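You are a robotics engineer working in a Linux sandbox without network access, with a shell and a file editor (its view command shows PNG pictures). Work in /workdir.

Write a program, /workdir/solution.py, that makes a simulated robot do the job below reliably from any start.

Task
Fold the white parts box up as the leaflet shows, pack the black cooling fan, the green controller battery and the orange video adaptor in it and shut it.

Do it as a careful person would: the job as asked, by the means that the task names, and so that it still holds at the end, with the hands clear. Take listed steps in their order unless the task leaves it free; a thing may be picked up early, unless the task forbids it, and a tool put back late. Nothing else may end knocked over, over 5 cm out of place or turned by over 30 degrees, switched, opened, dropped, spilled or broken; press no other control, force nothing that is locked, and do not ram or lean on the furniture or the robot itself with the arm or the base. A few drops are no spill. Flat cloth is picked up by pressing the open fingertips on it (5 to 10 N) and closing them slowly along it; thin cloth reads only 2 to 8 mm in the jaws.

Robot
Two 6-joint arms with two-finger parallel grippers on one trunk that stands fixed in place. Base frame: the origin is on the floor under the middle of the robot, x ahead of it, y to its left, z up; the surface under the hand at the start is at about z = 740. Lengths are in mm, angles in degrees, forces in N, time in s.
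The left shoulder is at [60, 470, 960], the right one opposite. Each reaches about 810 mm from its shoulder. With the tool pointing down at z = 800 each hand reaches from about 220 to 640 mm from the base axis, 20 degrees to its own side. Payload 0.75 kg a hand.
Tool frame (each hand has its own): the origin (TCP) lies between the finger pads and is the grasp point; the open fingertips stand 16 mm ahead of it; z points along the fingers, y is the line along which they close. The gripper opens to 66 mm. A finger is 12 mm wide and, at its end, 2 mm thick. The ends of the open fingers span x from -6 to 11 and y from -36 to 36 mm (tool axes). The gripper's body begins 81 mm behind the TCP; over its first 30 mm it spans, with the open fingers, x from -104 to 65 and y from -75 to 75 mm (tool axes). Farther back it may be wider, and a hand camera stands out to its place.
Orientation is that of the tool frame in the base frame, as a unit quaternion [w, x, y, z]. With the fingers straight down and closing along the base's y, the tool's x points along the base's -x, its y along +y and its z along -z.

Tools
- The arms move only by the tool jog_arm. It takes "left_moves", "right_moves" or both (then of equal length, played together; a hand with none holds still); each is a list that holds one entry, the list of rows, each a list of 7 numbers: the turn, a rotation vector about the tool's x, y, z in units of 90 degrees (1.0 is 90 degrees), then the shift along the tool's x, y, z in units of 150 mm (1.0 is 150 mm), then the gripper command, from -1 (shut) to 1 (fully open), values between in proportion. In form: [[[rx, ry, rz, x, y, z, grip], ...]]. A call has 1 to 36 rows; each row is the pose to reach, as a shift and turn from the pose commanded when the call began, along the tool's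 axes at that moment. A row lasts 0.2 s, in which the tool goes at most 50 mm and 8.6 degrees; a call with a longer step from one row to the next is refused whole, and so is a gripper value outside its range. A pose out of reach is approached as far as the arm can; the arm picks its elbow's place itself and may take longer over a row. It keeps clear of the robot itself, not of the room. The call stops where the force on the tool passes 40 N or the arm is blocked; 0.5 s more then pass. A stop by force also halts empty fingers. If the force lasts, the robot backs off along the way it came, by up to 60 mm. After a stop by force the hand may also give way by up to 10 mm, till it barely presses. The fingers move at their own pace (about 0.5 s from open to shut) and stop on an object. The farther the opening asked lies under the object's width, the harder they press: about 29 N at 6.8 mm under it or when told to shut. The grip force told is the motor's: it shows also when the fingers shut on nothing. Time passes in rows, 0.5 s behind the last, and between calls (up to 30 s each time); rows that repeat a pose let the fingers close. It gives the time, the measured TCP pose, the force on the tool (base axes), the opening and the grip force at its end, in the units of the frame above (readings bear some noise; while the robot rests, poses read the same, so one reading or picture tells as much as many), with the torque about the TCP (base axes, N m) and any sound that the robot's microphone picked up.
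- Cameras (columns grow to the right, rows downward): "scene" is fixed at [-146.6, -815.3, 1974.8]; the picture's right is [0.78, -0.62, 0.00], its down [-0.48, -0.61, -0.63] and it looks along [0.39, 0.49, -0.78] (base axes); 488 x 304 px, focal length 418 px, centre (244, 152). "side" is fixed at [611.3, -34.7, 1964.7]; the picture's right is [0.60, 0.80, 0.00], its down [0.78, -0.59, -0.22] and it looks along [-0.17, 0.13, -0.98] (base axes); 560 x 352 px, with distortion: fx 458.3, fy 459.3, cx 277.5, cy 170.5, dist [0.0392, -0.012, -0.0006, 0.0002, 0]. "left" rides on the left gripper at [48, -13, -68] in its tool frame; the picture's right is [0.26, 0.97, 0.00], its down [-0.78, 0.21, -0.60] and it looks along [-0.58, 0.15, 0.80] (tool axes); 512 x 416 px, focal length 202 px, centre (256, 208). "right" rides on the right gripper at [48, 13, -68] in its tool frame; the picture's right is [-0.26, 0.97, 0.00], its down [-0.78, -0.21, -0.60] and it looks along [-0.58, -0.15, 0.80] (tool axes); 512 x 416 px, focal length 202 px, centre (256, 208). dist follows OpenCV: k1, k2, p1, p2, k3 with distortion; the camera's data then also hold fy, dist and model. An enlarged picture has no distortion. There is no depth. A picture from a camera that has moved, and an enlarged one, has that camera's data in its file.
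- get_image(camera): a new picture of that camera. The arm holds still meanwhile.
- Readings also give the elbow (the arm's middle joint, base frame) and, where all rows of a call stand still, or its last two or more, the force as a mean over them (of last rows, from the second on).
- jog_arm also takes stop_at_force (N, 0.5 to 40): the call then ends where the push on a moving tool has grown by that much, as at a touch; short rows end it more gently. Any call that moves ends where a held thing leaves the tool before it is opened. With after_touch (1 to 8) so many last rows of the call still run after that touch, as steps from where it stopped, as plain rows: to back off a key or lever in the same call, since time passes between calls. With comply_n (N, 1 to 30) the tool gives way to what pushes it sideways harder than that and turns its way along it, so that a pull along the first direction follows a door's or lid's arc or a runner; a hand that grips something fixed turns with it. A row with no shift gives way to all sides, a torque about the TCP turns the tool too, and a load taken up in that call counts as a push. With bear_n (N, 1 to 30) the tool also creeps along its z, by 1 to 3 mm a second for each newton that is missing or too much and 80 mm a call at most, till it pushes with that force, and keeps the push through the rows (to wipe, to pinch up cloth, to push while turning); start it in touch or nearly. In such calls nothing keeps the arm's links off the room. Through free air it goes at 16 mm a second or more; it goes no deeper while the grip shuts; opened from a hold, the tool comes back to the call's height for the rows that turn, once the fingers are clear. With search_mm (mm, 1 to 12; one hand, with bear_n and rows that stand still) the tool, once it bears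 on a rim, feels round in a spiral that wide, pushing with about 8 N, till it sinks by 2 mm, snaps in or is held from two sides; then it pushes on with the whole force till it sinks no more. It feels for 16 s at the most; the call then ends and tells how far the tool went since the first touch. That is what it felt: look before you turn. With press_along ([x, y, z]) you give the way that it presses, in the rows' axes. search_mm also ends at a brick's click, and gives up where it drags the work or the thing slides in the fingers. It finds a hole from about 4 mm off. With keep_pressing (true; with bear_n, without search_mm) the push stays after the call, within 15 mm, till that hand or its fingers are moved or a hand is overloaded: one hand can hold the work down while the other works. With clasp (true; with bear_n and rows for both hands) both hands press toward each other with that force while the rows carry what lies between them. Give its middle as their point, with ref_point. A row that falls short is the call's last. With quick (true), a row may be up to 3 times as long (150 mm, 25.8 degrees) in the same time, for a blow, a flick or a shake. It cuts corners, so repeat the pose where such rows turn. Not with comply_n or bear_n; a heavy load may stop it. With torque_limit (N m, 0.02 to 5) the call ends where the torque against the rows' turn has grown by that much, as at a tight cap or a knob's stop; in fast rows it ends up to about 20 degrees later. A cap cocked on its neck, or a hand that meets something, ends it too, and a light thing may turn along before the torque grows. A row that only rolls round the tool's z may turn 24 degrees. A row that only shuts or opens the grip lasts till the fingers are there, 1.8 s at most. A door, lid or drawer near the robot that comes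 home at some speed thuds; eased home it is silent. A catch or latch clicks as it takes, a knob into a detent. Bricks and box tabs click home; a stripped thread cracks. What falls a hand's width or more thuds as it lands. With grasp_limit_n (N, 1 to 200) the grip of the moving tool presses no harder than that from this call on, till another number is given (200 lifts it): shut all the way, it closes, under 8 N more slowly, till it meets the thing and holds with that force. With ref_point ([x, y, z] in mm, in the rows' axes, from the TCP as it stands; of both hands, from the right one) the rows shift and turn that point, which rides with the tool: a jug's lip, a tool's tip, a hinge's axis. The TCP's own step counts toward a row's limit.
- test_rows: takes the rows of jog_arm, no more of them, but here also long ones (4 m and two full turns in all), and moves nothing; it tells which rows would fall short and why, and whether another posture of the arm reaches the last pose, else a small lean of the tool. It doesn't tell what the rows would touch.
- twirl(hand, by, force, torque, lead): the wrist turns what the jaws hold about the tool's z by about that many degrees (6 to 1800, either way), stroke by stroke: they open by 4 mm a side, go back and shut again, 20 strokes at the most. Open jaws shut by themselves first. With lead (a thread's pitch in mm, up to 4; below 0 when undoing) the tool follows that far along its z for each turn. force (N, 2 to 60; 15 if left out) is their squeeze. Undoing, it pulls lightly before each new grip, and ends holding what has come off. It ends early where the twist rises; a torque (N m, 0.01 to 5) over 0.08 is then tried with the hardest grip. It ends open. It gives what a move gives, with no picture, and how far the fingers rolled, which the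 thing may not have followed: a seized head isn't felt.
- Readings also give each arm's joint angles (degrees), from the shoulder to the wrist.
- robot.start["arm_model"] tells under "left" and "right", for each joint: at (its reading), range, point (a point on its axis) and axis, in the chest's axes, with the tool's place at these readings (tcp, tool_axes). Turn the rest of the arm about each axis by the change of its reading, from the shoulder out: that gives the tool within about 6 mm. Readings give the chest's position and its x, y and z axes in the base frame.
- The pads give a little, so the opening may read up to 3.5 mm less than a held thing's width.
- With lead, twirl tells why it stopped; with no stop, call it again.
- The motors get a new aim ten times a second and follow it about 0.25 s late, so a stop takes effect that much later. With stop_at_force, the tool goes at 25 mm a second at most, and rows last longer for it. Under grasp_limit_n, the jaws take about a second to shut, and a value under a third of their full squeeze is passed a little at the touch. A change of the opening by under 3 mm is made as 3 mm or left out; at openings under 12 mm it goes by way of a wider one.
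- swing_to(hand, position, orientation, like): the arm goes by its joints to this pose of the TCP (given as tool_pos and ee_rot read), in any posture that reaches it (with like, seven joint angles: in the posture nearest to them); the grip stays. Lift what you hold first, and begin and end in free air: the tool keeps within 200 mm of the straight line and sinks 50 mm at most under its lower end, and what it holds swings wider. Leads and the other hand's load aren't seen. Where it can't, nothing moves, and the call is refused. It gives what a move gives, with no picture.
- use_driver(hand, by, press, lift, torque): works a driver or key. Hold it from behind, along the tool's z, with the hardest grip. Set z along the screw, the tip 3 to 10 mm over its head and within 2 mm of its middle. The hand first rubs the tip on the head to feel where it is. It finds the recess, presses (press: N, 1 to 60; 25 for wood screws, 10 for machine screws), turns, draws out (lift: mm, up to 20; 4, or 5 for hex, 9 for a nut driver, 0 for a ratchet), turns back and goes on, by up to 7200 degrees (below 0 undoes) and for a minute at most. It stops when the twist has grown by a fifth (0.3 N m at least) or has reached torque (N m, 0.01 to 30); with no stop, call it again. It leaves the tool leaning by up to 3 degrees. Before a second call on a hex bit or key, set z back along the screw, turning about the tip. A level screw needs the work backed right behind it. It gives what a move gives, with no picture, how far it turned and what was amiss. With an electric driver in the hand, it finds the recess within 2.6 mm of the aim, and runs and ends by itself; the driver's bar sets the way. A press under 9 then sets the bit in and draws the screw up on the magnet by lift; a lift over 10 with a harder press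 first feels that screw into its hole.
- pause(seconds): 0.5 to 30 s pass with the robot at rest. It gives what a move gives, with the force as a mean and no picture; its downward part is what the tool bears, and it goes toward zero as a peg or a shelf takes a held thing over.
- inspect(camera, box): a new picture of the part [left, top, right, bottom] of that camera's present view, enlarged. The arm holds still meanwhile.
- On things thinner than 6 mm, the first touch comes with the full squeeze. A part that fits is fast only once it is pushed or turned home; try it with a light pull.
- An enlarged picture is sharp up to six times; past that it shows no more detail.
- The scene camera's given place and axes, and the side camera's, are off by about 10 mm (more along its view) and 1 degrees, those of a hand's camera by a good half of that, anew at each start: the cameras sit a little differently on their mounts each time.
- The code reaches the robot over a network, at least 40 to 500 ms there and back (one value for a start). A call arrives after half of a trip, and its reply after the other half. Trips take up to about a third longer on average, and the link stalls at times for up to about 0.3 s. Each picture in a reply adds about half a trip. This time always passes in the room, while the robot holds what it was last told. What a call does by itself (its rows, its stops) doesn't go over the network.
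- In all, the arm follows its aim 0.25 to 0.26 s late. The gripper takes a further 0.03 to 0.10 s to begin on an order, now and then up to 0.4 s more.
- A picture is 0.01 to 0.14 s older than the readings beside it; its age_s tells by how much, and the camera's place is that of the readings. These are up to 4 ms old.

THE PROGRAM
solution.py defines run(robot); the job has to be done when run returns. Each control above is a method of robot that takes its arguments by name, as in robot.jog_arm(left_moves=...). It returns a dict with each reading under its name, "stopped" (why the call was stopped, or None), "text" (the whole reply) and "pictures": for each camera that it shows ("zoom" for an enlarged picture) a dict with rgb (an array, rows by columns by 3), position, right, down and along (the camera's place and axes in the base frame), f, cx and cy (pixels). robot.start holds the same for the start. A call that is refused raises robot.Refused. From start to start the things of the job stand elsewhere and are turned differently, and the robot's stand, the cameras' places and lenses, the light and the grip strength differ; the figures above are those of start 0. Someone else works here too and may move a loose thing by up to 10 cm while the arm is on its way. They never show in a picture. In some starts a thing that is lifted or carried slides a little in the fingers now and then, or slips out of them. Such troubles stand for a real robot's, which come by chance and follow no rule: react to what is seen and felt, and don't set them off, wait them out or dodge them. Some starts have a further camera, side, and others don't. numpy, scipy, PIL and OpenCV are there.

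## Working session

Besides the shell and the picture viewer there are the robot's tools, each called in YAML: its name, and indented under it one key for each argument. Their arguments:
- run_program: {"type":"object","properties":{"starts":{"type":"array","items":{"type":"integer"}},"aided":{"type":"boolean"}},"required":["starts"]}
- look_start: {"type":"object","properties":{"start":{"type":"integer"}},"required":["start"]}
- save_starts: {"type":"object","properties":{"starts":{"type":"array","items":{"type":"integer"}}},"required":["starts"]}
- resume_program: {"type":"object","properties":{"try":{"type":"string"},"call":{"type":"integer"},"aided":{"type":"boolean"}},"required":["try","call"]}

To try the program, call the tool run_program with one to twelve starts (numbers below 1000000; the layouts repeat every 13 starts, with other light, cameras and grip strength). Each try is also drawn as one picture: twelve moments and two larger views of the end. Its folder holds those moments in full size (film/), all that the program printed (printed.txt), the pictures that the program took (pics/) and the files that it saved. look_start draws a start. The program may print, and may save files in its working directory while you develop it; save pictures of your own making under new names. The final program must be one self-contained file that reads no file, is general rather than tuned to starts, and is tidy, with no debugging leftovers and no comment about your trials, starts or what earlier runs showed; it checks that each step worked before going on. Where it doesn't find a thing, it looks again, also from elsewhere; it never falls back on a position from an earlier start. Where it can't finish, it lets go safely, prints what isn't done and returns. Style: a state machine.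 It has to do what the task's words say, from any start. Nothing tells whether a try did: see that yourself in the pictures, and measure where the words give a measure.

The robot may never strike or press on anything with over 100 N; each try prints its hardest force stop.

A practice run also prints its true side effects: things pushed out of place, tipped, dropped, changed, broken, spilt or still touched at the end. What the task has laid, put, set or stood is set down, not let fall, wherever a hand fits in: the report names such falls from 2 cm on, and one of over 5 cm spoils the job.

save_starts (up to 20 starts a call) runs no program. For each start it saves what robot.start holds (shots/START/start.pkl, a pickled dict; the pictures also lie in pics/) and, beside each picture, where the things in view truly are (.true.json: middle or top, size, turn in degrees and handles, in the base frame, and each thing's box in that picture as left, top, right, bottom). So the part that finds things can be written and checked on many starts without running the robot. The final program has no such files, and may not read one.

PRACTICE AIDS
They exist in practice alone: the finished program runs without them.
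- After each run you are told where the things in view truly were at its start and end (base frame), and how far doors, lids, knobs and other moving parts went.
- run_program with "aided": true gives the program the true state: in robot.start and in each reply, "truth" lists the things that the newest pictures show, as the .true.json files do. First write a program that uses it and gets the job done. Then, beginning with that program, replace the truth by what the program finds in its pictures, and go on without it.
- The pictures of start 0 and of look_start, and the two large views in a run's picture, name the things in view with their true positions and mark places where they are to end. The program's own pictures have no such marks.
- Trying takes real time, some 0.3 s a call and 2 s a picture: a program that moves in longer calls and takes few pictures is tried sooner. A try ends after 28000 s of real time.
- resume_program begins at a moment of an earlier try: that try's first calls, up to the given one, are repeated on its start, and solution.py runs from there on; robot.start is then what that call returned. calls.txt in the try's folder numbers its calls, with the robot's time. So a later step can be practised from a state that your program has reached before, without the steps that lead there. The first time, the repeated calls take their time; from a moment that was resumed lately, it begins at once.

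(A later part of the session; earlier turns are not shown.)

```bash
cd /workdir; wc -l src/*.py; cat src/b_box.py src/c_vision.py
```

```text
   160 src/a_geom.py
   206 src/b_box.py
   323 src/c_vision.py
   301 src/d_arm.py
    84 src/d_look.py
   122 src/e_calib.py
   255 src/f_stage.py
   224 src/g_fold.py
    65 src/h_ears.py
   202 src/i_front.py
   132 src/j_lid.py
   181 src/k_pack.py
   178 src/m_main.py
   117 src/x_dev.py
  2550 total

# ---------------------------------------------------------------- the box

CARD = 2.8


def mirrored(outline):
    return [(-u, v) for u, v in reversed(outline)]


def symmetric(outline):
    return outline + mirrored(outline)


SIDE = [(86.5, -73.2), (131, -73.2), (131, 73.2), (86.5, 73.2)]
FRONT_EAR = [(89, -73.2), (89, -131.3), (119, -131.3), (129, -113), (129, -73.2)]
BACK_EAR = [(129, 73.2), (129, 106.5), (118, 125.6), (89, 125.6), (89, 73.2)]
WING = [(81.7, 129), (91, 133.5), (100, 142), (110, 155), (118.8, 169), (118.8, 244), (81.7, 257.3)]
SLOT = [(29.7, -72.5), (29.7, -67.5), (66.5, -67.5), (66.5, -72.5)]

# The flat blank in the floor's axes (u across, v toward the lid).
# name: the panel it hangs on, the middle of the crease, the way from there onto it, the outline
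PANELS = {
    'floor': (None, (0, 0), (0, 1), symmetric([(86.5, -76.6), (86.5, 76.6)])),
    'side+': ('floor', (86.5, 0), (1, 0), SIDE),
    'side-': ('floor', (-86.5, 0), (-1, 0), mirrored(SIDE)),
    'front ear+': ('side+', (109, -73.2), (0, -1), FRONT_EAR),
    'front ear-': ('side-', (-109, -73.2), (0, -1), mirrored(FRONT_EAR)),
    'back ear+': ('side+', (109, 73.2), (0, 1), BACK_EAR),
    'back ear-': ('side-', (-109, 73.2), (0, 1), mirrored(BACK_EAR)),
    'front': ('floor', (0, -76.6), (0, -1), symmetric([(86.5, -121.7), (86.5, -76.6)])),
    'top': ('front', (0, -121.7), (0, -1), symmetric([(83.5, -128.4), (83.5, -121.7)])),
    'inner': ('top', (0, -128.4), (0, -1),
              symmetric([(31, -171), (31.5, -174), (64, -174), (64.5, -171), (80.4, -171), (83.5, -128.4)])),
    'back': ('floor', (0, 76.6), (0, 1), symmetric([(86, 76.6), (86, 121.7)])),
    'lid': ('back', (0, 121.7), (0, 1), symmetric([(81.7, 121.7), (81.7, 264.8)])),
    'wing+': ('lid', (81.7, 203), (1, 0), WING),
    'wing-': ('lid', (-81.7, 203), (-1, 0), mirrored(WING)),
    'flap': ('lid', (0, 264.8), (0, 1), symmetric([(77, 264.8), (65.5, 301.3)])),
}


def ancestry(name):
    return [name] + ancestry(PANELS[name][0]) if name else []


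def outline_samples(name, step=4.0):
    """Points along a panel's outline: place, outward normal, and whether the card is cut there."""
    shapes = [np.float32(panel[3]) for panel in PANELS.values()]
    _, crease, way, outline = PANELS[name]
    rows = []
    for loop in [outline] + ([SLOT, mirrored(SLOT)] if name == 'floor' else []):
        for a, b in zip(np.array(loop, float), np.roll(loop, -1, axis=0)):
            normal, count = unit(b - a)[::-1] * (1, -1), int(np.linalg.norm(b - a) // step)
            for point in a + (b - a) * (np.arange(count)[:, None] + 0.5) / count:
                beyond = tuple(map(float, point + normal / 2))
                cut = loop is not outline or not any(cv2.pointPolygonTest(s, beyond, False) > 0 for s in shapes)
                if cut or abs(np.dot(point - crease, way)) < 0.1:
                    rows.append([*point, CARD / 2, *normal, 0, cut])
    rows = np.array(rows)
    return rows[:, :3], rows[:, 3:6], rows[:, 6] > 0


def convex(outline):
    """The outward normals of an outline's convex hull, and how far out each side lies."""
    hull = cv2.convexHull(np.float32(outline))[:, 0]
    normals = unit(np.roll(hull, -1, axis=0) - hull)[:, ::-1] * (1, -1)
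    return normals, (hull * normals).sum(1)


SAMPLES = {name: outline_samples(name) for name in PANELS}
HULLS = {name: convex(panel[3]) for name, panel in PANELS.items()}
CREASES, SIDES = list(PANELS)[1:], ('side+', 'side-')
CARRIED = {name: [other for other in PANELS if name in ancestry(other)] for name in PANELS}


class Box:
    """Where the box lies and how far each crease is folded."""

    def __init__(self, x, y, yaw):
        self.middle, self.yaw = vec(x, y, TABLE), yaw
        self.angle = {name: 0.0 for name in PANELS}

    @property
    def axes(self):
        return rot(Z, self.yaw)

    @property
    def place(self):
        return vec(*self.middle[:2], self.yaw)

    def at(self, u, v, height=0.0):
        return self.middle + self.axes @ (u, v, height)

    def local(self, point):
        return (point - self.middle) @ self.axes

    def placed(self, x, y, yaw):
        new = Box(x, y, yaw)
        new.angle = dict(self.angle)
        return new

    def rolled(self):
        """The box with its front wall rolled in."""
        new = self.placed(*self.place)
        new.angle.update(dict.fromkeys((*SIDES, 'front ear+', 'front ear-', 'front'), 89.0), top=80.0, inner=98.0)
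        return new

    def folded(self, name):
        """A crease's angle. The two creases of the wall's narrow top count as one, the inner wall's."""
        return self.angle[name] + self.angle['top'] * (name == 'inner')

    def fold(self, name, angle):
        self.angle[name] = angle - self.angle['top'] * (name == 'inner')

    def covered(self, name):
        """Whether the panel is a front ear that the raised wall hides too much to go by."""
        return name.startswith('front ear') and self.angle['front'] > 25

    def frames(self):
        """For each panel, the turn and shift that take its flat coordinates into the room."""
        frames = {'floor': (self.axes, self.middle)}
        for name, (parent, crease, way, _) in list(PANELS.items())[1:]:
            turn, pivot = rot(np.cross((*way, 0), Z), self.angle[name]), vec(*crease, CARD / 2)
            R, t = frames[parent]
            frames[name] = R @ turn, R @ (pivot - turn @ pivot) + t
        return frames

    def spheres(self):
        """The box's outlines as spheres, to keep clear of."""
        points = np.vstack([SAMPLES[name][0][::4] @ R.T + t for name, (R, t) in self.frames().items()])
        return np.c_[points, np.full(len(points), 6.0)]

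    def hides(self, eye, points):
        """Which of the points the card hides from the eye."""
        hidden = np.zeros(len(points), bool)
        for name, (R, t) in self.frames().items():
            start, ends = (eye - t) @ R - Z * CARD / 2, (points - t) @ R - Z * CARD / 2
            behind = ends[:, 2] * np.sign(start[2]) < -0.6 * CARD
            hits = start[:2] + (ends[behind] - start)[:, :2] * (start[2] / (start[2] - ends[behind, 2:]))
            hidden[behind] |= (hits @ HULLS[name][0].T - HULLS[name][1]).max(1) < 1.5
        return hidden

    def edges(self, eye, names=PANELS):
        """The edges of these panels that show from the eye: points, tangents, the way to the darker side, whether
        that way is certain, and the panel of each."""
        parts, frames = [], self.frames()
        for name in [name for name in names if not self.covered(name)]:
            (points, normals, cut), (R, t) = SAMPLES[name], frames[name]
            points, normals = points @ R.T + t, normals @ R.T
            inside, parent = np.sign(R[:, 2] @ (eye - points[0])), frames[PANELS[name][0] or name][0]
            corner = min(inside, np.sign(parent[:, 2] @ (eye - points[~cut].mean(0)))) if not cut.all() else inside
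            face, bend = R[:, 2] * inside, np.tan(np.radians(min(self.angle[name], 100) / 2))
            rim_shows = cut & (((eye - points) * normals).sum(1) > 0)
            on_table = cut & (points[:, 2] < TABLE + 2 * CARD) & (abs(face[2]) > 0.98)
            tangents, panel = np.cross(face, normals), np.full(len(cut), name, object)
            near = points + np.where(cut[:, None], face, R[:, 2] * corner - normals * bend * max(corner, -0.4)) * CARD / 2
            columns = near, tangents, np.where(rim_shows[:, None], normals - face, normals), rim_shows | on_table, panel
            parts.append([column[cut | (self.angle[name] > 35)] for column in columns])
            wide = rim_shows & ((unit(eye - points) * normals).sum(1) > 0.45) & (points[:, 2] > TABLE + 2 * CARD)
            columns = points - face * CARD / 2, tangents, face + 0 * normals, wide, panel
            parts.append([column[wide] for column in columns])
        columns = [np.concatenate(column) for column in zip(*parts)]
        shown = ~self.hides(eye, columns[0])
        return [column[shown] for column in columns]

    def turning(self, points, owners):
        """For each crease: how far these points, which lie on those panels, move for a degree of folding."""
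        frames, moves = self.frames(), []
        for name in CREASES:
            (_, crease, way, _), (R, t) = PANELS[name], frames[PANELS[name][0]]
            swing = np.cross(R @ np.cross((*way, 0), Z), points - (R @ (*crease, CARD / 2) + t))
            moves.append(np.radians(swing) * np.isin(owners, CARRIED[name])[:, None])
        return np.array(moves)


# ---------------------------------------------------------------- the things to pack

HEIGHT = 16.0
THINGS = {  # name: length, width, place in the box (u, v)
    'battery': (54, 34, (-30, 31)),
    'adaptor': (52, 32, (31, 31)),
    'fan': (50, 50, (-8, -28)),
}


class Item:
    """A thing to pack, with its length along the yaw."""

    def __init__(self, name, x, y, yaw, floor=0.0):
        self.name, self.middle, self.yaw = name, vec(x, y, TABLE + floor), yaw
        self.length, self.width, self.slot = THINGS[name]
        self.symmetry = 90 if self.length == self.width else 180

    def corners(self):
        half = vec(self.length, self.width) / 2
        points = [(*((half - cut) * signs), z) for signs in itertools.product((-1, 1), repeat=2)
                  for cut in ((0, 2.5), (2.5, 0)) for z in (0, HEIGHT)]
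        return self.middle + points @ rot(Z, self.yaw).T

    def spheres(self):
        spots = itertools.product(*(np.linspace(8 - size / 2, size / 2 - 8, 4) for size in (self.length, self.width)))
        return np.array([(*(self.middle + rot(Z, self.yaw) @ (*spot, HEIGHT / 2)), 9.0) for spot in spots])

    def inside(self, box):
        return bool(np.all(np.abs(box.local(self.middle)[:2]) < (75, 62)))

# ---------------------------------------------------------------- vision

class View:
    """A picture, with the place and the axes (right, down, along) of its camera."""

    def __init__(self, picture, place=None, axes=None):
        self.rgb, self.focal = picture['rgb'], picture['f']
        self.centre = vec(picture['cx'], picture['cy']) - 0.5
        told = np.column_stack([picture['right'], picture['down'], picture['along']])
        self.place = np.array(picture['position'], float) if place is None else place
        self.axes = orthonormal(told) if axes is None else axes
        grey = cv2.GaussianBlur(self.rgb.astype(np.float32).mean(2), (0, 0), 0.7)
        self.grey = grey / np.percentile(grey, 88)
        dark = cv2.morphologyEx(np.uint8(self.grey < 0.38), cv2.MORPH_OPEN, np.ones((7, 7), np.uint8))
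        self.usable = cv2.erode(1 - dark, np.ones((7, 7), np.uint8), borderValue=0)
        self.slope = np.dstack([cv2.Sobel(self.grey, cv2.CV_32F, *d, scale=1 / 8) for d in ((1, 0), (0, 1))])
        self.slope *= self.usable[..., None] / (np.linalg.norm(self.slope, axis=2, keepdims=True) + 0.03)

    def project(self, points):
        seen = (points - self.place) @ self.axes
        return seen[..., :2] / np.maximum(seen[..., 2:], 1.0) * self.focal + self.centre

    def ray_to(self, pixels, height):
        """Where the rays through these pixels reach that height."""
        rays = np.concatenate([(pixels - self.centre) / self.focal, np.ones_like(pixels[..., :1])], -1) @ self.axes.T
        return self.place + rays * (height - self.place[2]) / np.minimum(rays[..., 2:], -1e-3)

    def sample(self, image, pixels, order=1):
        return map_coordinates(image, [pixels[..., 1], pixels[..., 0]], order=order)

    def normals(self, points, tangents, darker):
        """The edges' pixels, and their normals in the picture, toward the darker side."""
        pixels = self.project(points)
        normals = unit(self.project(points + tangents * 0.3) - pixels + 1e-9)[:, ::-1] * (1, -1)
        side = ((self.project(points + darker * 0.3) - pixels) * normals).sum(1)
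        return pixels, normals * np.where(side < 0, -1, 1)[:, None]

    def steps(self, pixels, normals, certain, reach, masked=True, least=0.02):
        """How far along its normal the picture's edge lies from each pixel (nan if there is none)."""
        offsets = np.arange(-reach - 0.75, reach + 0.76, 0.25)
        line = pixels[:, None] + normals[:, None] * offsets[:, None]
        grey = self.sample(self.grey, line)
        drop = grey[:, :-4] - grey[:, 4:]
        drop = np.where(certain[:, None], drop, np.abs(drop))
        if masked:
            drop *= self.sample(self.usable, line[:, 2:-2], 0)
        before, here, after = drop[:, :-2], drop[:, 1:-1], drop[:, 2:]
        peaks = (here >= before) & (here > after) & (here > least)
        score = peaks * np.minimum(here, 4 * least) * np.exp(-(offsets[3:-3] / reach) ** 2)
        best = score.argmax(1)
        return np.where(score.max(1) > 0, offsets[3:-3][best], np.nan)

    def leverage(self, points, normals):
        """By how many pixels along its normal each point moves for a millimetre in the room."""
        seen = (points - self.place) @ self.axes
        depth = np.maximum(seen[:, 2:], 1.0)
        return np.c_[normals, -(normals * seen[:, :2] / depth).sum(1)] * self.focal / depth @ self.axes.T

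    def move(self, shift, turn):
        self.place, self.axes = self.place + shift, from_rotvec(turn) @ self.axes


def twist_columns(points, leverage, pivot):
    """Pixels moved for a shift (mm) and for a turn about the pivot (degrees)."""
    return np.c_[leverage, np.radians(np.cross(points - pivot, leverage))]


def robust_step(J, offsets, reach, prior, moved):
    """One Gauss-Newton step that ignores stray edges and keeps the total near zero by the prior's information."""
    found = ~np.isnan(offsets)
    J, offsets, step = J[found], offsets[found], np.zeros(len(moved))
    noise = max(0.7, reach / 3)
    for _ in range(4):
        weight = 1 / (noise ** 2 + (offsets - J @ step) ** 2) ** 2 * noise ** 2
        information = J.T @ (J * weight[:, None])
        step = np.linalg.solve(information + prior, J.T @ (weight * offsets) - prior @ moved)
    return step, information


class EdgeMap:
    """The edges of a view, blurred to about that many millimetres, for scoring guesses. Edges at the known points
    count for nothing, and a guess loses the toll wherever it expects an edge."""

    def __init__(self, view, box, blur, known=(), toll=0.0):
        self.view, free = view, view.usable.copy()
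        scale = view.focal / np.linalg.norm(box.middle - view.place)
        for pixel in np.clip(view.project(np.reshape(known, (-1, 3))), -99, 9999).round().astype(int).tolist():
            cv2.circle(free, pixel, 3, 0, -1)
        x, y = np.moveaxis(view.slope, 2, 0)
        layers = np.dstack([x, y, x * x - y * y, 2 * x * y, np.full_like(x, -toll)]) * free[..., None]
        self.layers = np.pad(cv2.GaussianBlur(layers, (0, 0), max(0.8, 0.6 * blur * scale)), ((1, 1), (1, 1), (0, 0)))

    def score(self, box, names, shifts=np.zeros((1, 3)), every=1):
        """How well these panels of the box fit the picture, for each of the shifts."""
        view = self.view
        points, tangents, darker, certain, _ = (column[::every] for column in box.edges(view.place, names))
        (x, y), pixels = view.normals(points, tangents, darker)[1].T, view.project(points + shifts[:, None])
        length = np.minimum(np.linalg.norm(view.project(points + tangents) - view.project(points), axis=1), 1)
        pattern = [-x * certain, -y * certain, (x * x - y * y) * ~certain, 2 * x * y * ~certain, np.ones_like(x)]
        column, row = np.moveaxis(np.clip(pixels + 1.5, 0, vec(*self.layers.shape[1::-1]) - 1).astype(int), 2, 0)
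        return np.einsum('spk,kp->s', self.layers[row, column], pattern * length)


def search_box(view, box, shift, turn, step, count=1, names=PANELS):
    """The best places for the box within that shift and turn of where it is thought to be."""
    edges, steps, turns = EdgeMap(view, box, step), np.arange(-(shift // step), shift // step + 1) * step, step / 3
    shifts, found = np.stack(np.meshgrid(steps, steps, [0.0]), -1).reshape(-1, 3), []
    for yaw in box.yaw + np.arange(-(turn // turns), turn // turns + 1) * turns:
        score = edges.score(box.placed(*box.middle[:2], yaw), names, shifts, 1 + int(step // 4))
        found.append((score.max(), *(box.middle + shifts[score.argmax()])[:2], yaw))
    return [box.placed(*place) for _, *place in sorted(found, reverse=True)[:count]]


def search_angle(view, box, name, doubts):
    """Sets a crease to the angle within its limits which fits the picture best. The front wall carries the inner one,
    so these two are sought together."""
    (R, t), (points, _, cut) = box.frames()[name], SAMPLES[name]
    others = box.edges(view.place, [other for other in PANELS if other not in CARRIED[name]])[0]
    edges, names = EdgeMap(view, box, 1.5, np.r_[others, points[~cut] @ R.T + t], 0.15), [name]
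    if name == 'front' and 'inner' in doubts:
        names.append('inner')

    def score(angles):
        for crease, angle in zip(names, angles):
            box.fold(crease, angle)
        return edges.score(box, CARRIED[name])[0]

    score(max(itertools.product(*(np.arange(doubts[crease][0], doubts[crease][1] + 1, 2.0 * len(names)) for crease in names)), key=score))


def loose_panels(doubts):
    return [name for name in CREASES if any(name in CARRIED['top' if other == 'inner' else other] for other in doubts)]


def box_prior(box, doubts, shift):
    """The information held beforehand on the box's shift, its turn and its creases."""
    creases = [8.0 if name in doubts or name == 'top' and 'inner' in doubts else 2.5 if box.angle[name] > 8 else 1.0 for name in CREASES]
    return np.diag(1 / np.r_[shift, shift, 0.8, 0.2, 0.2, shift / 3, creases] ** 2)


def box_columns(box, points, leverage, owners):
    """Pixels moved for a shift of the box, for a turn, and for folding at each crease."""
    return np.c_[twist_columns(points, leverage, box.middle), (box.turning(points, owners) * leverage).sum(2).T]


class Fit:
    """A box, moved and folded till it fits the picture, and how well it does."""

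    def __init__(self, view, box, doubts):
        view, prior = copy.copy(view), box_prior(box, doubts, 4.0)
        moved = np.zeros(len(prior))
        for reach in (5, 4, 3, 2, 2):
            points, leverage, offsets, self.owners = measure_edges(view, box, reach)
            step = robust_step(box_columns(box, points, leverage, self.owners), offsets, reach, prior, moved)[0]
            moved += step
            box.middle[:2], box.yaw = box.middle[:2] + step[:2], box.yaw + step[5]
            for name, change in zip(CREASES, step[6:]):
                box.angle[name] += change
            tilt = -vec(*step[3:5], 0)
            view.move(np.cross(np.radians(tilt), view.place - box.middle) - Z * step[2], tilt)
        self.box, self.fitting = box, np.abs(offsets) < 1.0
        self.count = self.fitting.sum()
        self.share, self.score = self.count / max(len(offsets), 1), 3 * self.count - len(offsets)

    def shows(self, name):
        """Whether the picture bears out the angle of that crease."""
        fitting = self.fitting[np.isin(self.owners, CARRIED[name])]
        return fitting.sum() >= max(20, 0.62 * len(fitting))


def best_fit(fits):
    return max(fits, key=lambda fit: fit.score)


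def fit_box(view, box, doubts, shift, turn):
    """The box as the view shows it, within that shift and turn of where it is thought to be. doubts: the range of
    angles for each crease that has been worked on."""
    steady, fits = [name for name in PANELS if name not in loose_panels(doubts)], []
    for names in [PANELS] + [steady] * bool(doubts):
        for guess in search_box(view, box, shift, turn, 4 if shift < 50 else 8, 2 if shift < 50 else 4, names):
            guess = search_box(view, guess, min(shift, 5), min(turn, 1.5), 1.5, 1, names)[0]
            if doubts and names is PANELS:
                fits.append(Fit(view, guess.placed(*guess.place), doubts))
            for name in [*doubts, *(name for name in doubts if len(doubts) > 1 and name != 'front')]:
                search_angle(view, guess, name, doubts)
            fits.append(Fit(view, guess, doubts))
    return best_fit(fits)


def recognise_box(view, box, doubts):
    """Fits the box to the view: farther off if it does not fit nearby, and with other angles where a panel does not."""
    fit = fit_box(view, box, doubts, 28, 9)
    if fit.share < 0.75 or fit.count < 150:
        fit = best_fit([fit, fit_box(view, box, doubts, 130, 33)])
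    for name in CREASES * 2:
        worked = name in doubts or name != 'top' and box.folded(name) > 8
        if worked and not box.covered(name) and fit.share > 0.35 and not fit.shows(name):
            trial = fit.box.placed(*fit.box.place)
            limits = (-6, 120 if name == 'inner' else 100) if name in doubts else box.folded(name) + vec(-25, 25)
            search_angle(view, trial, name, {name: limits})
            if abs(trial.folded(name) - fit.box.folded(name)) > 3:
                trial = Fit(view, trial, [name, *doubts])
                if trial.shows(name) and trial.score > fit.score + 20 and trial.count > fit.count + 12:
                    fit = trial
    if doubts.get('front', (0, 0))[1] > 85:
        fit = best_fit([fit, fit_box(view, fit.box.rolled(), {}, 28, 9)])
    return fit


def vagueness(view, box, doubts):
    """How uncertain the box's place and the doubtful creases would stay after a picture from there."""
    points, tangents, darker, certain, owners = box.edges(view.place)
    pixels, normals = view.normals(points, tangents, darker)
    weight, frames = view.sample(view.usable, pixels, 0) * np.where(certain, 0.3, 0.12), box.frames()
    for name in loose_panels(doubts):
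        weight[owners == name] *= np.minimum(2.5 * np.abs(unit(view.place - points[owners == name]) @ frames[name][0][:, 2]), 1)
    J = box_columns(box, points, view.leverage(points, normals), owners) * weight[:, None]
    spread = np.sqrt(np.diag(np.linalg.inv(J.T @ J + box_prior(box, doubts, 15.0))))
    return spread[[0, 1, 5, 5]].sum() + sum(spread[6 + CREASES.index(name)] for name in doubts) / 2


def measure_edges(view, box, reach):
    """The box's edges in the picture: points, leverage, distance to the true edge, and panels."""
    points, tangents, darker, certain, names = box.edges(view.place)
    pixels, normals = view.normals(points, tangents, darker)
    use = view.sample(view.usable, pixels, 0) > 0
    offsets = view.steps(pixels[use], normals[use], certain[use], reach)
    return points[use], view.leverage(points[use], normals[use]), offsets, names[use]


def fit_camera(view, box, reaches):
    """Moves the view's camera till the box fits its picture. Gives the number of edge points that fit,
    their share, and the information that they hold."""
    prior, moved = np.diag(1 / vec(40, 40, 40, 8, 8, 8) ** 2), np.zeros(6)
    for reach in reaches:
        points, leverage, offsets, _ = measure_edges(view, box, reach)
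        step, information = robust_step(-twist_columns(points, leverage, view.place), offsets, reach, prior, moved)
        view.move(step[:3], step[3:])
        moved += step
    fitting = np.sum(np.abs(offsets) < 0.8)
    return fitting, fitting / max(len(offsets), 1), information


def finger_outline(opening):
    """The outline of the fingertips as the hand's camera sees it, in the tool's axes."""
    rows = []
    for side in (-1, 1):
        inside = vec(0, side * (opening / 2 + 2), 6)
        for start, way, lengths in (((7.0, 0.3, 16), (0.213, 0.414, -1), np.arange(2, 30, 1.5)),
                                    ((-3.2, 0, 16), (-0.324, 0.081, -1), np.arange(2, 30, 1.5)),
                                    ((-3.2, 0, 16), (1, 0, 0), np.linspace(1.5, 8.7, 6))):
            for length in lengths:
                point = (np.add(start, np.multiply(way, length)) + Y * opening / 2) * (1, side, 1)
                rows.append([*point, *np.multiply(way, (1, side, 1)), *(inside - point)])
    return np.hsplit(np.array(rows), 3)


def fit_mount(shots, place, axes):
    """Where a hand's camera sits on the tool, from pictures of the fingers, and the share of their outline that
    fits. shots: (picture, opening)."""
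    prior, fits = np.diag(1 / vec(9, 6, 9, 0.4, 0.4, 0.4) ** 2), []
    for depth in (0, -12, 12):
        views = [(View(picture, place + depth * axes[:, 2], axes), finger_outline(w)) for picture, w in shots]
        moved = np.r_[depth * axes[:, 2], 0, 0, 0]
        for reach in (16, 16, 12, 8, 5, 3, 2, 2):
            rows, offsets = [], []
            for view, (points, tangents, darker) in views:
                pixels, normals = view.normals(points, tangents, darker)
                offsets.append(view.steps(pixels, normals, np.ones(len(points), bool), reach, False, 0.1))
                rows.append(-twist_columns(points, view.leverage(points, normals), view.place))
            step = robust_step(np.vstack(rows), np.concatenate(offsets), reach, prior, moved)[0]
            moved += step
            for view, _ in views:
                view.move(step[:3], step[3:])
        fits.append((view.place, view.axes, np.mean(np.abs(np.concatenate(offsets)) < 0.8)))
    return max(fits, key=lambda fit: fit[2])



def colour_masks(view, name):
    """Where the picture has the thing's colour, by a strict measure and by looser ones."""
    colours = cv2.GaussianBlur(view.rgb.astype(np.float32), (0, 0), 0.6) + 4
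    red, green, blue = np.moveaxis(colours / np.median(colours[view.usable > 0], axis=0), 2, 0)
    if name == 'battery':
        return [(green > level * red) & (green > 1.04 * blue) for level in (1.5, 1.28, 1.15)]
    if name == 'adaptor':
        return [(red > level * blue) & (red > 1.3 * green) for level in (2.2, 1.7)]
    return [np.maximum(np.maximum(red, green), blue) < level for level in (0.4, 0.5, 0.6, 0.7)]


def fit_item(view, name, outline, floor):
    """The thing whose shape comes nearest to that outline in the picture, and by how many pixels it misses. Blur
    makes the outline a little wider or narrower all round."""
    def misfit(place):
        beyond = (view.project(Item(name, *place, floor).corners()) @ ways).max(0) - (outline @ ways).max(0) - 0.5
        return beyond - 0.7 * beyond.mean()

    ways = np.c_[cos(np.arange(0, 360, 10)), sin(np.arange(0, 360, 10))].T
    (x, y), _, yaw = cv2.minAreaRect(np.float32(view.ray_to(outline, TABLE + floor + HEIGHT / 2)[:, :2]))
    fit = min((least_squares(misfit, (x, y, yaw + turn), method='lm', max_nfev=40) for turn in (0, 90)), key=lambda fit: fit.cost)
    return Item(name, *fit.x, floor), np.sqrt(np.mean(fit.fun ** 2))


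def find_item(view, name, box):
    """The thing where the picture shows it whole, or None."""
    (length, width, *_), fits = THINGS[name], []
    for mask in colour_masks(view, name):
        mask = cv2.morphologyEx(np.uint8(mask), cv2.MORPH_CLOSE, np.ones((3, 3), np.uint8))
        for contour in cv2.findContours(mask, cv2.RETR_EXTERNAL, cv2.CHAIN_APPROX_NONE)[0]:
            outline = contour[:, 0].astype(float)
            footprint = view.ray_to(outline, TABLE + HEIGHT / 2)
            short, long = sorted(cv2.minAreaRect(np.float32(footprint[:, :2]))[1])
            solid = cv2.contourArea(contour) > max(150, 0.8 * cv2.contourArea(cv2.convexHull(contour)))
            if solid and 0.85 * width < short and 0.85 * length < long < length + 36:
                floor = CARD * Item(name, *footprint.mean(0)[:2], 0).inside(box)
                item, miss = fit_item(view, name, outline, floor)
                hub, ring = (view.sample(view.grey, view.project(item.middle + Z * HEIGHT + radius * np.r_[[X, Y, -X, -Y]]))
                             for radius in (6, 17))
                if name != 'fan' or np.median(hub) > 1.6 * np.median(ring):
                    fits.append((miss / (0.5 + 1.2 * view.focal / np.linalg.norm(item.middle - view.place)), item))
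    miss, item = min(fits, key=lambda fit: fit[0], default=(1, None))
    return item if miss < 1 else None
```

```bash
cd /workdir; cat src/a_geom.py src/d_arm.py src/d_look.py
```

```text
import collections
import contextlib
import copy
import itertools
import re

import cv2
import numpy as np
from scipy.ndimage import map_coordinates
from scipy.optimize import least_squares
from scipy.spatial.transform import Rotation

# ---------------------------------------------------------------- geometry (mm, degrees, N)

X, Y, Z = np.eye(3)
TABLE = 740.0


def vec(*values):
    return np.array(values, float)


def unit(v):
    v = np.asarray(v, float)
    return v / np.linalg.norm(v, axis=-1, keepdims=True)


def sin(angle):
    return np.sin(np.radians(angle))


def cos(angle):
    return np.cos(np.radians(angle))


def wrap(angle, period=360.0):
    return (angle + period / 2) % period - period / 2


def rot(axis, angle):
    x, y, z = unit(axis)
    k = np.array([[0, -z, y], [z, 0, -x], [-y, x, 0]])
    return np.eye(3) + sin(angle) * k + (1 - cos(angle)) * (k @ k)


def rotvec(R):
    return np.degrees(Rotation.from_matrix(R).as_rotvec())


def from_rotvec(v):
    return Rotation.from_rotvec(np.radians(v)).as_matrix()


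def from_quat(q):
    return Rotation.from_quat([q[1], q[2], q[3], q[0]]).as_matrix()


def to_quat(R):
    return np.roll(Rotation.from_matrix(R).as_quat(), 1).tolist()


def orthonormal(M):
    u, _, vt = np.linalg.svd(M)
    return u @ vt


def frame(z, y):
    """The axes of a tool whose fingers point along z and close along y."""
    z = unit(z)
    y = unit(y - z * np.dot(y, z))
    return np.column_stack([np.cross(y, z), y, z])


class Failed(Exception):
    """A step did not work."""


class Stopped(Failed):
    """The robot ended a move because it met too much force."""


class Unreachable(Failed):
    """The arm cannot get there; nothing has moved."""


class Hopeless(Failed):
    """A step has failed too often."""


class Chain:
    """Kinematics of one arm, from the robot's own model of it."""
    JOINTS = [0, 1, 3, 4, 5, 6]

    def __init__(self, model, chest):
        self.zero = np.array(model['at'], float)[self.JOINTS]
        self.range = np.array(model['range'], float)[self.JOINTS]
        self.points = np.array(model['point'])[self.JOINTS] + chest
        self.axes = unit(np.array(model['axis'])[self.JOINTS])
        self.tcp = np.array(model['tcp']) + chest
        self.tool = orthonormal(np.array(model['tool_axes']).T)
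        self.offsets, self.upright = np.zeros(6), self.links(np.zeros(6))

    def corrected(self, error):
        """The arm as it truly is. error: joint offsets, shift and turn of the base, shift and turn of the tool."""
        new, turn, shoulder = copy.copy(self), from_rotvec(error[9:12]), self.points[1]
        new.zero, new.offsets = self.zero - error[:6], error[:6]
        new.points = (self.points - shoulder) @ turn.T + shoulder + error[6:9]
        new.axes = self.axes @ turn.T
        new.tcp = turn @ (self.tcp + self.tool @ error[12:15] - shoulder) + shoulder + error[6:9]
        new.tool = turn @ self.tool @ from_rotvec(error[15:18])
        return new

    def links(self, q):
        """The tool's pose, and the place and axis of each joint."""
        R, t, points, axes = np.eye(3), np.zeros(3), [], []
        for point, axis, angle in zip(self.points, self.axes, q - self.zero):
            points.append(R @ point + t)
            axes.append(R @ axis)
            turn = rot(axis, angle)
            t, R = t + R @ (point - turn @ point), R @ turn
        return R @ self.tcp + t, R @ self.tool, np.array(points), np.array(axes)

    def pose(self, q):
        return self.links(q)[:2]

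    def solve(self, p, R, q):
        """The joint angles near q for a pose, and by how much they miss it."""
        q = np.array(q, float)
        for _ in range(40):
            here, axes_here, points, axes = self.links(q)
            miss = np.r_[p - here, 3 * rotvec(R @ axes_here.T)]
            if np.abs(miss).max() < 0.01:
                break
            J = np.vstack([np.radians(np.cross(axes, here - points).T), 3 * axes.T])
            step = np.linalg.solve(J.T @ J + 1e-3 * np.eye(6), J.T @ miss)
            q += step * min(1, 15 / np.abs(step).max())
        return q, np.abs(miss).max()

    def estimate(self, p, R, longest=np.inf):
        """Nearly the joint angles for each of many poses, with the elbow up (nan where the wrist would be too far
        from the shoulder)."""
        tcp, tool, joints, axes = self.upright
        upper = joints[2] - joints[1]
        a, b = np.linalg.norm(upper), np.linalg.norm(joints[4] - joints[2])
        wrist = p - np.linalg.norm(tcp - joints[4]) * R[..., 2] - joints[1]
        span = np.linalg.norm(wrist, axis=-1)
        heading, lean = np.arctan2(wrist[..., 1], wrist[..., 0]), np.arccos(wrist[..., 2] / span)
        shoulder = lean - np.arccos(np.clip((a * a + span ** 2 - b * b) / (2 * a * span), -1, 1))
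        shoulder -= np.arctan2(upper[0], upper[2])
        forearm = lean + np.arccos(np.clip((b * b + span ** 2 - a * a) / (2 * b * span), -1, 1))
        turn = Rotation.from_euler('ZY', np.c_[heading.ravel(), forearm.ravel()]).as_matrix()
        M = (turn.transpose(0, 2, 1) @ R.reshape(-1, 3, 3) @ tool.T).reshape(R.shape)
        q = np.stack([heading, shoulder, forearm - shoulder, np.arctan2(M[..., 1, 2], M[..., 0, 2]),
                      np.arccos(np.clip(M[..., 2, 2], -1, 1)), np.arctan2(M[..., 2, 1], -M[..., 2, 0])], -1)
        q = wrap(np.degrees(q) * np.sign(axes.sum(1)) - self.offsets)
        return np.where(span[..., None] < min(a + b, longest), q, np.nan)

    def margin(self, q):
        return np.nan_to_num(np.minimum(q - self.range[:, 0], self.range[:, 1] - q).min(-1), nan=-90)


# ---------------------------------------------------------------- the arms

TIP = vec(2, 0, 16)                                 # between the fingertips, in the tool's axes
OPEN = 66.0
STIFFNESS = vec(65, 265, 255, 85, 150, 30)          # of each joint, N m per radian
SAG = vec(0, 0.137, 0.11, 0.6, 0.3, 0)              # degrees per N m of the arm's weight
FRICTION = vec(0.09, 0.29, 0.24, 0.18, 0.22, 0.2)   # degrees, without load
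MOST_FELT = 30.0                                    # force and friction together stay well under the robot's stop
STAND_FRONT, STAND_TOP, BASE_RADIUS = 187.0, 840.0, 120.0
TABLE_END = 475.0
GUARD = np.array([(0, 0, -19, 35), (0, 32, -73, 32), (0, -32, -73, 32), (-75, 0, -113, 29)])    # kept off the robot


def hand_spheres(side, opening):
    """The hand as spheres (x, y, z, radius) in the tool's axes: the fingers first."""
    spheres = [(x, k * (opening / 2 + y), z, r) for k in (-1, 1)
               for x, y, z, r in ((2, 1, 12, 4), (2, 4, 2, 6), (1, 8, -12, 9), (0, 14, -30, 13), (-3, 21, -55, 19))]
    spheres += [(x, y, -103, 22) for x in (-12, 8) for y in (-55, -28, 0, 28, 55)]
    spheres += [(-50, 0, -120, 20), (-80, 0, -108, 28), (53, -13 * side, -75, 16), (35, -8 * side, -98, 10),
                (0, 0, -140, 30), (0, 0, -175, 30)]
    return np.array(spheres, float)


def gap(a, b):
    return (np.linalg.norm(a[:, None, :3] - b[:, :3], axis=2) - a[:, None, 3] - b[:, 3]).min()


class Arm:
    """One arm: what it reads, where it truly is, and what it has been told."""

    def __init__(self, name, start):
        self.name, self.side = name, 1 if name == 'left' else -1
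        self.chain = self.true = Chain(start['arm_model'][name], np.array(start['chest position']))
        self.read(start)
        view = View(start['pictures'][name])
        self.mount = (view.place - self.reading[0]) @ self.reading[1], self.reading[1].T @ view.axes
        self.sightings, self.error, self.open_view = [], np.zeros(18), view
        self.grip, self.heading, self.command = float(np.clip(self.opening, 0, OPEN)), np.zeros(6), self.reading
        self.stay()

    def read(self, reply):
        self.reading = np.array(reply[self.name + '_tool_pos']), from_quat(reply[self.name + '_ee_rot'])
        self.q = self.chain.solve(*self.reading, np.array(reply[self.name + '_joint angles'])[Chain.JOINTS])[0]
        self.force = np.array(reply[self.name + '_force'])
        self.opening, self.squeeze = reply[self.name + '_opening'], reply[self.name + '_grasp_force']

    def stay(self):
        """Takes the measured pose as the commanded one."""
        self.goal_q, self.push, self.trim = self.q.copy(), np.zeros(3), np.zeros(6)

    def at(self, point=TIP):
        p, R = self.true.pose(self.q)
        return p + R @ point

    @property
    def axes(self):
        return self.true.pose(self.q)[1]

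    def goal(self, point=TIP):
        p, R = self.true.pose(self.goal_q)
        return p + R @ point

    @property
    def goal_axes(self):
        return self.true.pose(self.goal_q)[1]

    def camera(self, q, chain=None):
        p, R = (chain or self.true).pose(q)
        return p + R @ self.mount[0], R @ self.mount[1]

    def foreseen(self, q):
        """A view from that posture, which tells where things would show and what the open fingers would hide."""
        view = copy.copy(self.open_view)
        view.place, view.axes = self.camera(q)
        return view

    def spheres(self, q, opening=OPEN):
        p, R, joints, _ = self.true.links(q)
        hand = hand_spheres(self.side, opening)
        links = [(*(joints[a] + (joints[b] - joints[a]) * t), r)
                 for a, b, r in ((1, 2, 38), (2, 4, 33)) for t in np.linspace(0.2, 1, 8)]
        return np.vstack([np.c_[hand[:, :3] @ R.T + p, hand[:, 3]], links])

    def posture(self, tip, R):
        """The joint angles that reach this pose with room to spare, or None."""
        q = self.true.estimate(tip - R @ TIP, R)
        if self.true.margin(q) > 0:
            q, miss = self.true.solve(tip - R @ TIP, R, q)
            if miss < 0.1 and self.true.margin(q) > 1.5 and q[4] > 5:
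                return q
        return None

    def give(self, q):
        """By how many degrees each joint gives for a newton at the fingertips, along each axis of the room."""
        p, R, joints, axes = self.true.links(q)
        return np.degrees(np.cross(axes, p + R @ TIP - joints) / 1000 / STIFFNESS[:, None])

    def sag(self, q):
        """By how many degrees each joint gives under the arm's weight."""
        p, R, joints, axes = self.true.links(q)
        masses = ((0.69, joints[2], 2), (0.58, joints[4], 4), (0.8, p - 110 * R[:, 2], 6))
        return SAG * 9.81e-3 * sum(mass * np.cross(axes, point - joints)[:, 2] * (np.arange(6) < count)
                                   for mass, point, count in masses)

    def aim(self, q, push):
        """The joint command that brings the soft arm to q and makes it push with that force."""
        self.heading = np.clip(self.heading + (q - self.goal_q) / 0.08, -1, 1)
        self.goal_q, self.push = q, push
        axes, give = self.true.links(q)[3], self.give(q)
        sag, bend = self.sag(q), give @ push
        rub = (FRICTION + np.abs(0.5 * sag + 0.2 * bend)) * self.heading
        if np.any(push):
            wrench = np.c_[give, np.degrees(axes / STIFFNESS[:, None]) * 0.1]
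            felt = push + np.linalg.solve(wrench.T @ wrench + 1e-5 * np.eye(6), wrench.T @ rub)[:3]
            along = felt @ unit(push)
            rub -= give @ unit(push) * max(0, along - np.sqrt(max(MOST_FELT ** 2 - felt @ felt + along ** 2, 200)))
        return q + sag + bend + rub + self.trim


class Path:
    """Rows of a fifth of a second for one arm, from its present goal on."""

    def __init__(self, arm):
        self.arm, self.rows = arm, []
        self.q, self.grip, self.push = arm.goal_q, arm.grip, arm.push

    def to(self, place=None, axes=None, grip=None, push=None, point=TIP, speed=120, turn=30, rows=1):
        """Takes that point of the tool straight to the place, while the tool turns to the axes."""
        p, R = self.arm.true.pose(self.q)
        start, first_grip, first_push = p + R @ point, self.grip, self.push
        shift = np.zeros(3) if place is None else place - start
        spin = np.zeros(3) if axes is None else rotvec(R.T @ axes)
        self.grip = first_grip if grip is None else float(np.clip(grip, 0, OPEN))
        self.push = first_push if push is None else np.asarray(push, float)
        count = max(rows, int(np.ceil(max(np.linalg.norm(shift) / speed, np.linalg.norm(spin) / turn,
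                                          np.linalg.norm(self.push - first_push) / 40) * 5 - 1e-3)))
        for share in np.arange(1, count + 1) / count:
            now = R @ from_rotvec(spin * share)
            self.q, miss = self.arm.true.solve(start + shift * share - now @ point, now, self.q)
            if miss > 1 or self.arm.true.margin(self.q) < 0.5:
                raise Unreachable(f'the {self.arm.name} arm cannot reach {np.round(start + shift * share)}')
            self.rows.append((self.q, first_grip + (self.grip - first_grip) * share,
                              first_push + (self.push - first_push) * share))
        return self

    def swing(self, goal):
        """Goes to these joint angles, all joints together."""
        shares = np.linspace(0, 1, 41)
        poses = [self.arm.true.pose(self.q + (goal - self.q) * share) for share in shares]
        steps = [max(np.linalg.norm(p1 - p0) / 40, np.linalg.norm(rotvec(R0.T @ R1)) / 7.8, np.abs(goal - self.q).max() / 560)
                 for (p0, R0), (p1, R1) in zip(poses, poses[1:])]
        lengths = np.r_[0, np.cumsum(steps)]
        for share in np.interp(np.linspace(0, lengths[-1], int(lengths[-1]) + 2)[1:], lengths, shares):
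            self.rows.append((self.q + (goal - self.q) * share, self.grip, self.push))
        self.q = self.rows[-1][0]
        return self

    def by(self, shift, **options):
        p, R = self.arm.true.pose(self.q)
        return self.to(p + R @ TIP + shift, **options)

    def wait(self, seconds):
        return self.to(rows=int(round(seconds * 5)))


class Rig:
    """Both arms and the cameras."""

    def __init__(self, robot):
        self.robot, self.random = robot, np.random.default_rng(0)
        self.box, self.doubts, self.items, self.clicks = Box(440, 120, 0), {}, {}, 0
        self.caution = 0.0          # more room to plan for, once the robot has found a pose out of reach
        self.far_limit = 620.0      # what stands at the back of the table begins beyond this
        self.left, self.right = self.arms = Arm('left', robot.start), Arm('right', robot.start)
        for arm in self.arms:
            self.restate(arm)

    def other(self, arm):
        return self.right if arm is self.left else self.left

    def call(self, tool, **arguments):
        try:
            reply = getattr(self.robot, tool)(**arguments)
        except self.robot.Refused as refusal:
            raise Failed(f'{tool} was refused: {refusal}')
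        self.clicks += sum(heard.count('click') for heard in re.findall('heard:(.*)', reply['text']))
        if 'left_tool_pos' in reply:
            for arm in self.arms:
                arm.read(reply)
        return reply

    def play(self, path, **options):
        """Plays the path. What shifts between the jaws as the card folds is no reason to stop."""
        arm, waiting = path.arm, list(path.rows)
        while waiting:
            (p0, R0), rows = arm.command, []
            for q, arm.grip, push in waiting[:36]:
                p, R = arm.chain.pose(arm.aim(q, push))
                spin = rotvec(arm.command[1].T @ R)
                R = arm.command[1] @ from_rotvec(spin * min(1, 8.5 / (np.linalg.norm(spin) + 1e-9)))
                p = arm.command[0] + (p - arm.command[0]) * min(1, 49 / (np.linalg.norm(p - arm.command[0]) + 1e-9))
                arm.command = p, R
                rows.append([*(rotvec(R0.T @ R) / 90).tolist(), *((p - p0) @ R0 / 150).tolist(), arm.grip / 33 - 1])
            reply = self.call('jog_arm', **{arm.name + '_moves': [rows]}, **options)
            shifted = re.search(r'in row (\d+).*held thing left', reply['stopped'] or '')
            short = max(map(float, re.findall(r'short by ([\d.]+) mm', reply['text'])), default=0)
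            if reply['stopped']:
                self.restate(self.other(arm))
                self.go(self.other(arm))
            if reply['stopped'] or 'out of reach' in reply['text']:
                self.restate(arm)
            if reply['stopped'] and not shifted:
                arm.stay()
                raise Stopped(reply['stopped'])
            if short > 8:
                arm.stay()
                self.caution = min(self.caution + 5, 15)
                raise Failed('a pose was out of reach')
            waiting = waiting[max(1, int(shifted[1]) - 1) if shifted else 36:]

    def restate(self, arm):
        """Makes the commanded pose known again: the rows of a move count from it, and no reading tells it."""
        arm.command = arm.chain.pose(arm.q + arm.sag(arm.q))
        self.call('swing_to', hand=arm.name, position=arm.command[0].tolist(), orientation=to_quat(arm.command[1]),
                  like=np.insert(arm.q, 2, 0).tolist())

    def go(self, arm, place=None, axes=None, **options):
        self.play(Path(arm).to(place, axes, **options))

    def insist(self, arm, tolerance=1.2, most=12.0):
        """Commands the soft arm beyond its goal, by no more than so many millimetres, till it truly stands there."""
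        for _ in range(4):
            if np.linalg.norm(arm.at() - arm.goal()) < tolerance:
                return True
            arm.trim = arm.trim + 0.7 * (arm.goal_q - arm.q)
            p, R = arm.true.pose(arm.goal_q + arm.trim)
            arm.trim *= min(1, most / np.linalg.norm(p + R @ TIP - arm.goal()))
            self.go(arm, rows=2)
        return np.linalg.norm(arm.at() - arm.goal()) < 2 * tolerance

    def pause(self, seconds):
        self.call('pause', seconds=seconds)

    def picture(self, camera):
        return self.call('get_image', camera=camera)['pictures'][camera]

    def view(self, arm):
        picture = self.picture(arm.name)
        return View(picture, *arm.camera(arm.q))

    def room_gap(self, arm, p, R):
        """How far the hand, in each of these poses, keeps from the stand, the arm's own base and the leaflet."""
        spheres, shoulder = np.r_[GUARD, hand_spheres(arm.side, 40)[10:]], arm.true.points[1]
        x, y, z = np.moveaxis(p[..., None, :] + spheres[:, :3] @ np.swapaxes(R, -1, -2), -1, 0)
        robot = np.minimum(np.hypot(np.maximum(x - STAND_FRONT, 0), np.maximum(z - STAND_TOP, 0)),
                           np.hypot(x - shoulder[0], y - shoulder[1]) - BASE_RADIUS) - spheres[:, 3]
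        leaflet = self.far_limit + 0.35 * (z - TABLE) - x - spheres[:, 3]
        return np.minimum(robot.min(-1) - 6, leaflet[..., len(GUARD):].min(-1))

    def clearance(self, arm, q, things, opening=None):
        """How far the arm keeps from the room, the things on the table and the other arm."""
        spheres, other = arm.spheres(q, opening or arm.grip), self.other(arm)
        hand = spheres[:-16]
        return min((hand[:, 2] - hand[:, 3]).min() - TABLE - 18, self.room_gap(arm, *arm.true.pose(q)),
                   gap(spheres, other.spheres(other.goal_q, other.grip)) - 15, gap(hand, things))

    def travel(self, arm, q):
        """Goes through free air to these joint angles, by way of higher poses where the direct way is not clear."""
        things = self.box.spheres()
        need = min(15, self.clearance(arm, arm.goal_q, things) - 2, self.clearance(arm, q, things) - 2)

        def raised(start, lift):
            p, R = arm.true.pose(start)
            toward = unit((arm.true.points[1] - p) * (1, 1, 0)) if p[0] > 400 else np.zeros(3)
            return arm.true.solve(p + lift * (Z + toward / 3), R, start)[0]

        for up, down in ((0, 0), (70, 0), (0, 70), (70, 70), (150, 70), (70, 150), (150, 150), (230, 230)):
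            route = [arm.goal_q] + [raised(arm.goal_q, up)] * bool(up) + [raised(q, down)] * bool(down) + [q]
            if all(arm.true.margin(b) > 1 and self.clearance(arm, a + (b - a) * share, things) >= need
                   for a, b in zip(route, route[1:]) for share in np.linspace(0, 1, 2 + int(np.abs(b - a).max() / 5))):
                path, arm.trim = Path(arm), np.zeros(6)
                for stop in route[1:]:
                    path.swing(stop)
                return self.play(path)
        raise Unreachable(f'the {arm.name} arm has no clear way')

    def reach(self, arm, tip, axes):
        q = arm.posture(tip, axes)
        if q is None:
            raise Unreachable(f'the {arm.name} arm cannot reach {np.round(tip)}')
        self.travel(arm, q)

    def park(self, arm):
        spot = vec(320, 520 * arm.side, TABLE + 270)
        if np.linalg.norm(arm.goal() - spot) > 15:
            self.reach(arm, spot, frame(-Z, Y))

    def open(self, arm):
        if arm.grip < OPEN:
            self.play(Path(arm).to(grip=OPEN).wait(0.4), grasp_limit_n=200)


# ---------------------------------------------------------------- looking

SIGHT = unit(vec(-0.25, 0, 1))      # the way, in the tool's axes, in which its camera sees clear of the fingers


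def apart(q, other):
    return np.linalg.norm((q - other) * (1, 1.5, 1, 0.7, 1, 0.3))


def viewpoints(rig, arm, target, near, far, spread, room=25, count=60):
    """Postures with that much room about them, from which the hand's camera looks at about the target."""
    uniform, things, found = rig.random.uniform, rig.box.spheres(), []
    z = unit(np.c_[uniform(-0.9, 0.9, (5000, 2)), -np.ones(5000)])
    y = unit(np.cross(z, uniform(-1, 1, z.shape) * (1, 1, 0)))
    axes = np.stack([np.cross(y, z), y, z], -1)
    cameras = target + uniform(-spread, spread, z.shape) * (1, 1, 0) - axes @ SIGHT * uniform(near, far, (len(z), 1))
    postures = arm.true.estimate(cameras - axes @ arm.mount[0], axes, 565)
    for q in postures[(arm.true.margin(postures) > 6) & (postures[:, 4] > 12) & (np.abs(postures[:, 3]) < 100)]:
        if len(found) < count and rig.clearance(arm, q, things) > room:
            found.append(q)
    return found


def visit(rig, arm, postures, most):
    """Takes pictures from so many of these postures, in their order, leaving out those that are like an earlier one."""
    rig.open(arm)
    visited = []
    for q in postures:
        if len(visited) < most and all(apart(q, other) > 25 for other in visited):
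            visited.append(q)
            try:
                rig.travel(arm, q)
            except Unreachable:
                continue
            yield rig.view(arm)


def note_items(rig, view):
    """Takes note of the things that the picture shows; gives their names."""
    found = {name: find_item(view, name, rig.box) for name in THINGS}
    found = {name: item for name, item in found.items() if item and np.linalg.norm(item.middle - view.place) < 480}
    rig.items.update(found)
    rig.far_limit = max([rig.far_limit] + [item.middle[0] + 30 for item in found.values()])
    return list(found)


def survey(rig, arm):
    """Measures the box, and the creases that are in doubt, from where they show best; if need be from elsewhere."""
    visited = []
    for attempt in range(5):
        box, frames = rig.box, rig.box.frames()
        spots = [frames[name][0] @ SAMPLES[name][0].mean(0) + frames[name][1] for name in rig.doubts]
        postures = viewpoints(rig, arm, np.mean([box.middle, *spots, *spots], 0), 200 + 25 * attempt, 330 + 25 * attempt, 40)
        postures = [q for q in postures if all(apart(q, other) > 30 for other in visited)]
        postures.sort(key=lambda q: vagueness(arm.foreseen(q), box, rig.doubts) + apart(q, arm.q) / 250)
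        for view in itertools.islice(visit(rig, arm, postures, 4), 1):
            visited.append(arm.q)
            fit = recognise_box(view, box, rig.doubts)
            if fit.count > 90 and fit.share > 0.62:
                rig.box = fit.box
            note_items(rig, view)
            if fit.count > 90 and fit.share > 0.72 - 0.025 * attempt:
                rig.doubts = {name: limits for name, limits in rig.doubts.items() if attempt < 2 and not fit.shows(name)}
                if not rig.doubts:
                    return
    raise Failed('the box does not show as it should')


def find_thing(rig, name):
    """Looks for a thing: first where it was last seen, then all over the table."""
    spots = [rig.items[name].middle] if name in rig.items else []
    spots += [vec(x, y, TABLE) for x, y in ((470, -150), (590, -170), (340, -120), (560, 40), (360, 60), (470, -320),
                                            (470, 220), (470, 400))]
    for spot in spots:
        arm = rig.right if spot[1] < 70 else rig.left
        rig.park(rig.other(arm))
        postures = viewpoints(rig, arm, spot, 260, 360, 15)
        postures.sort(key=lambda q: apart(q, arm.q) / 300 + unit(spot - arm.camera(q)[0])[2])
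        for view in visit(rig, arm, postures, 2):
            if name in note_items(rig, view):
                return
    raise Failed(f'the {name} does not show')
```

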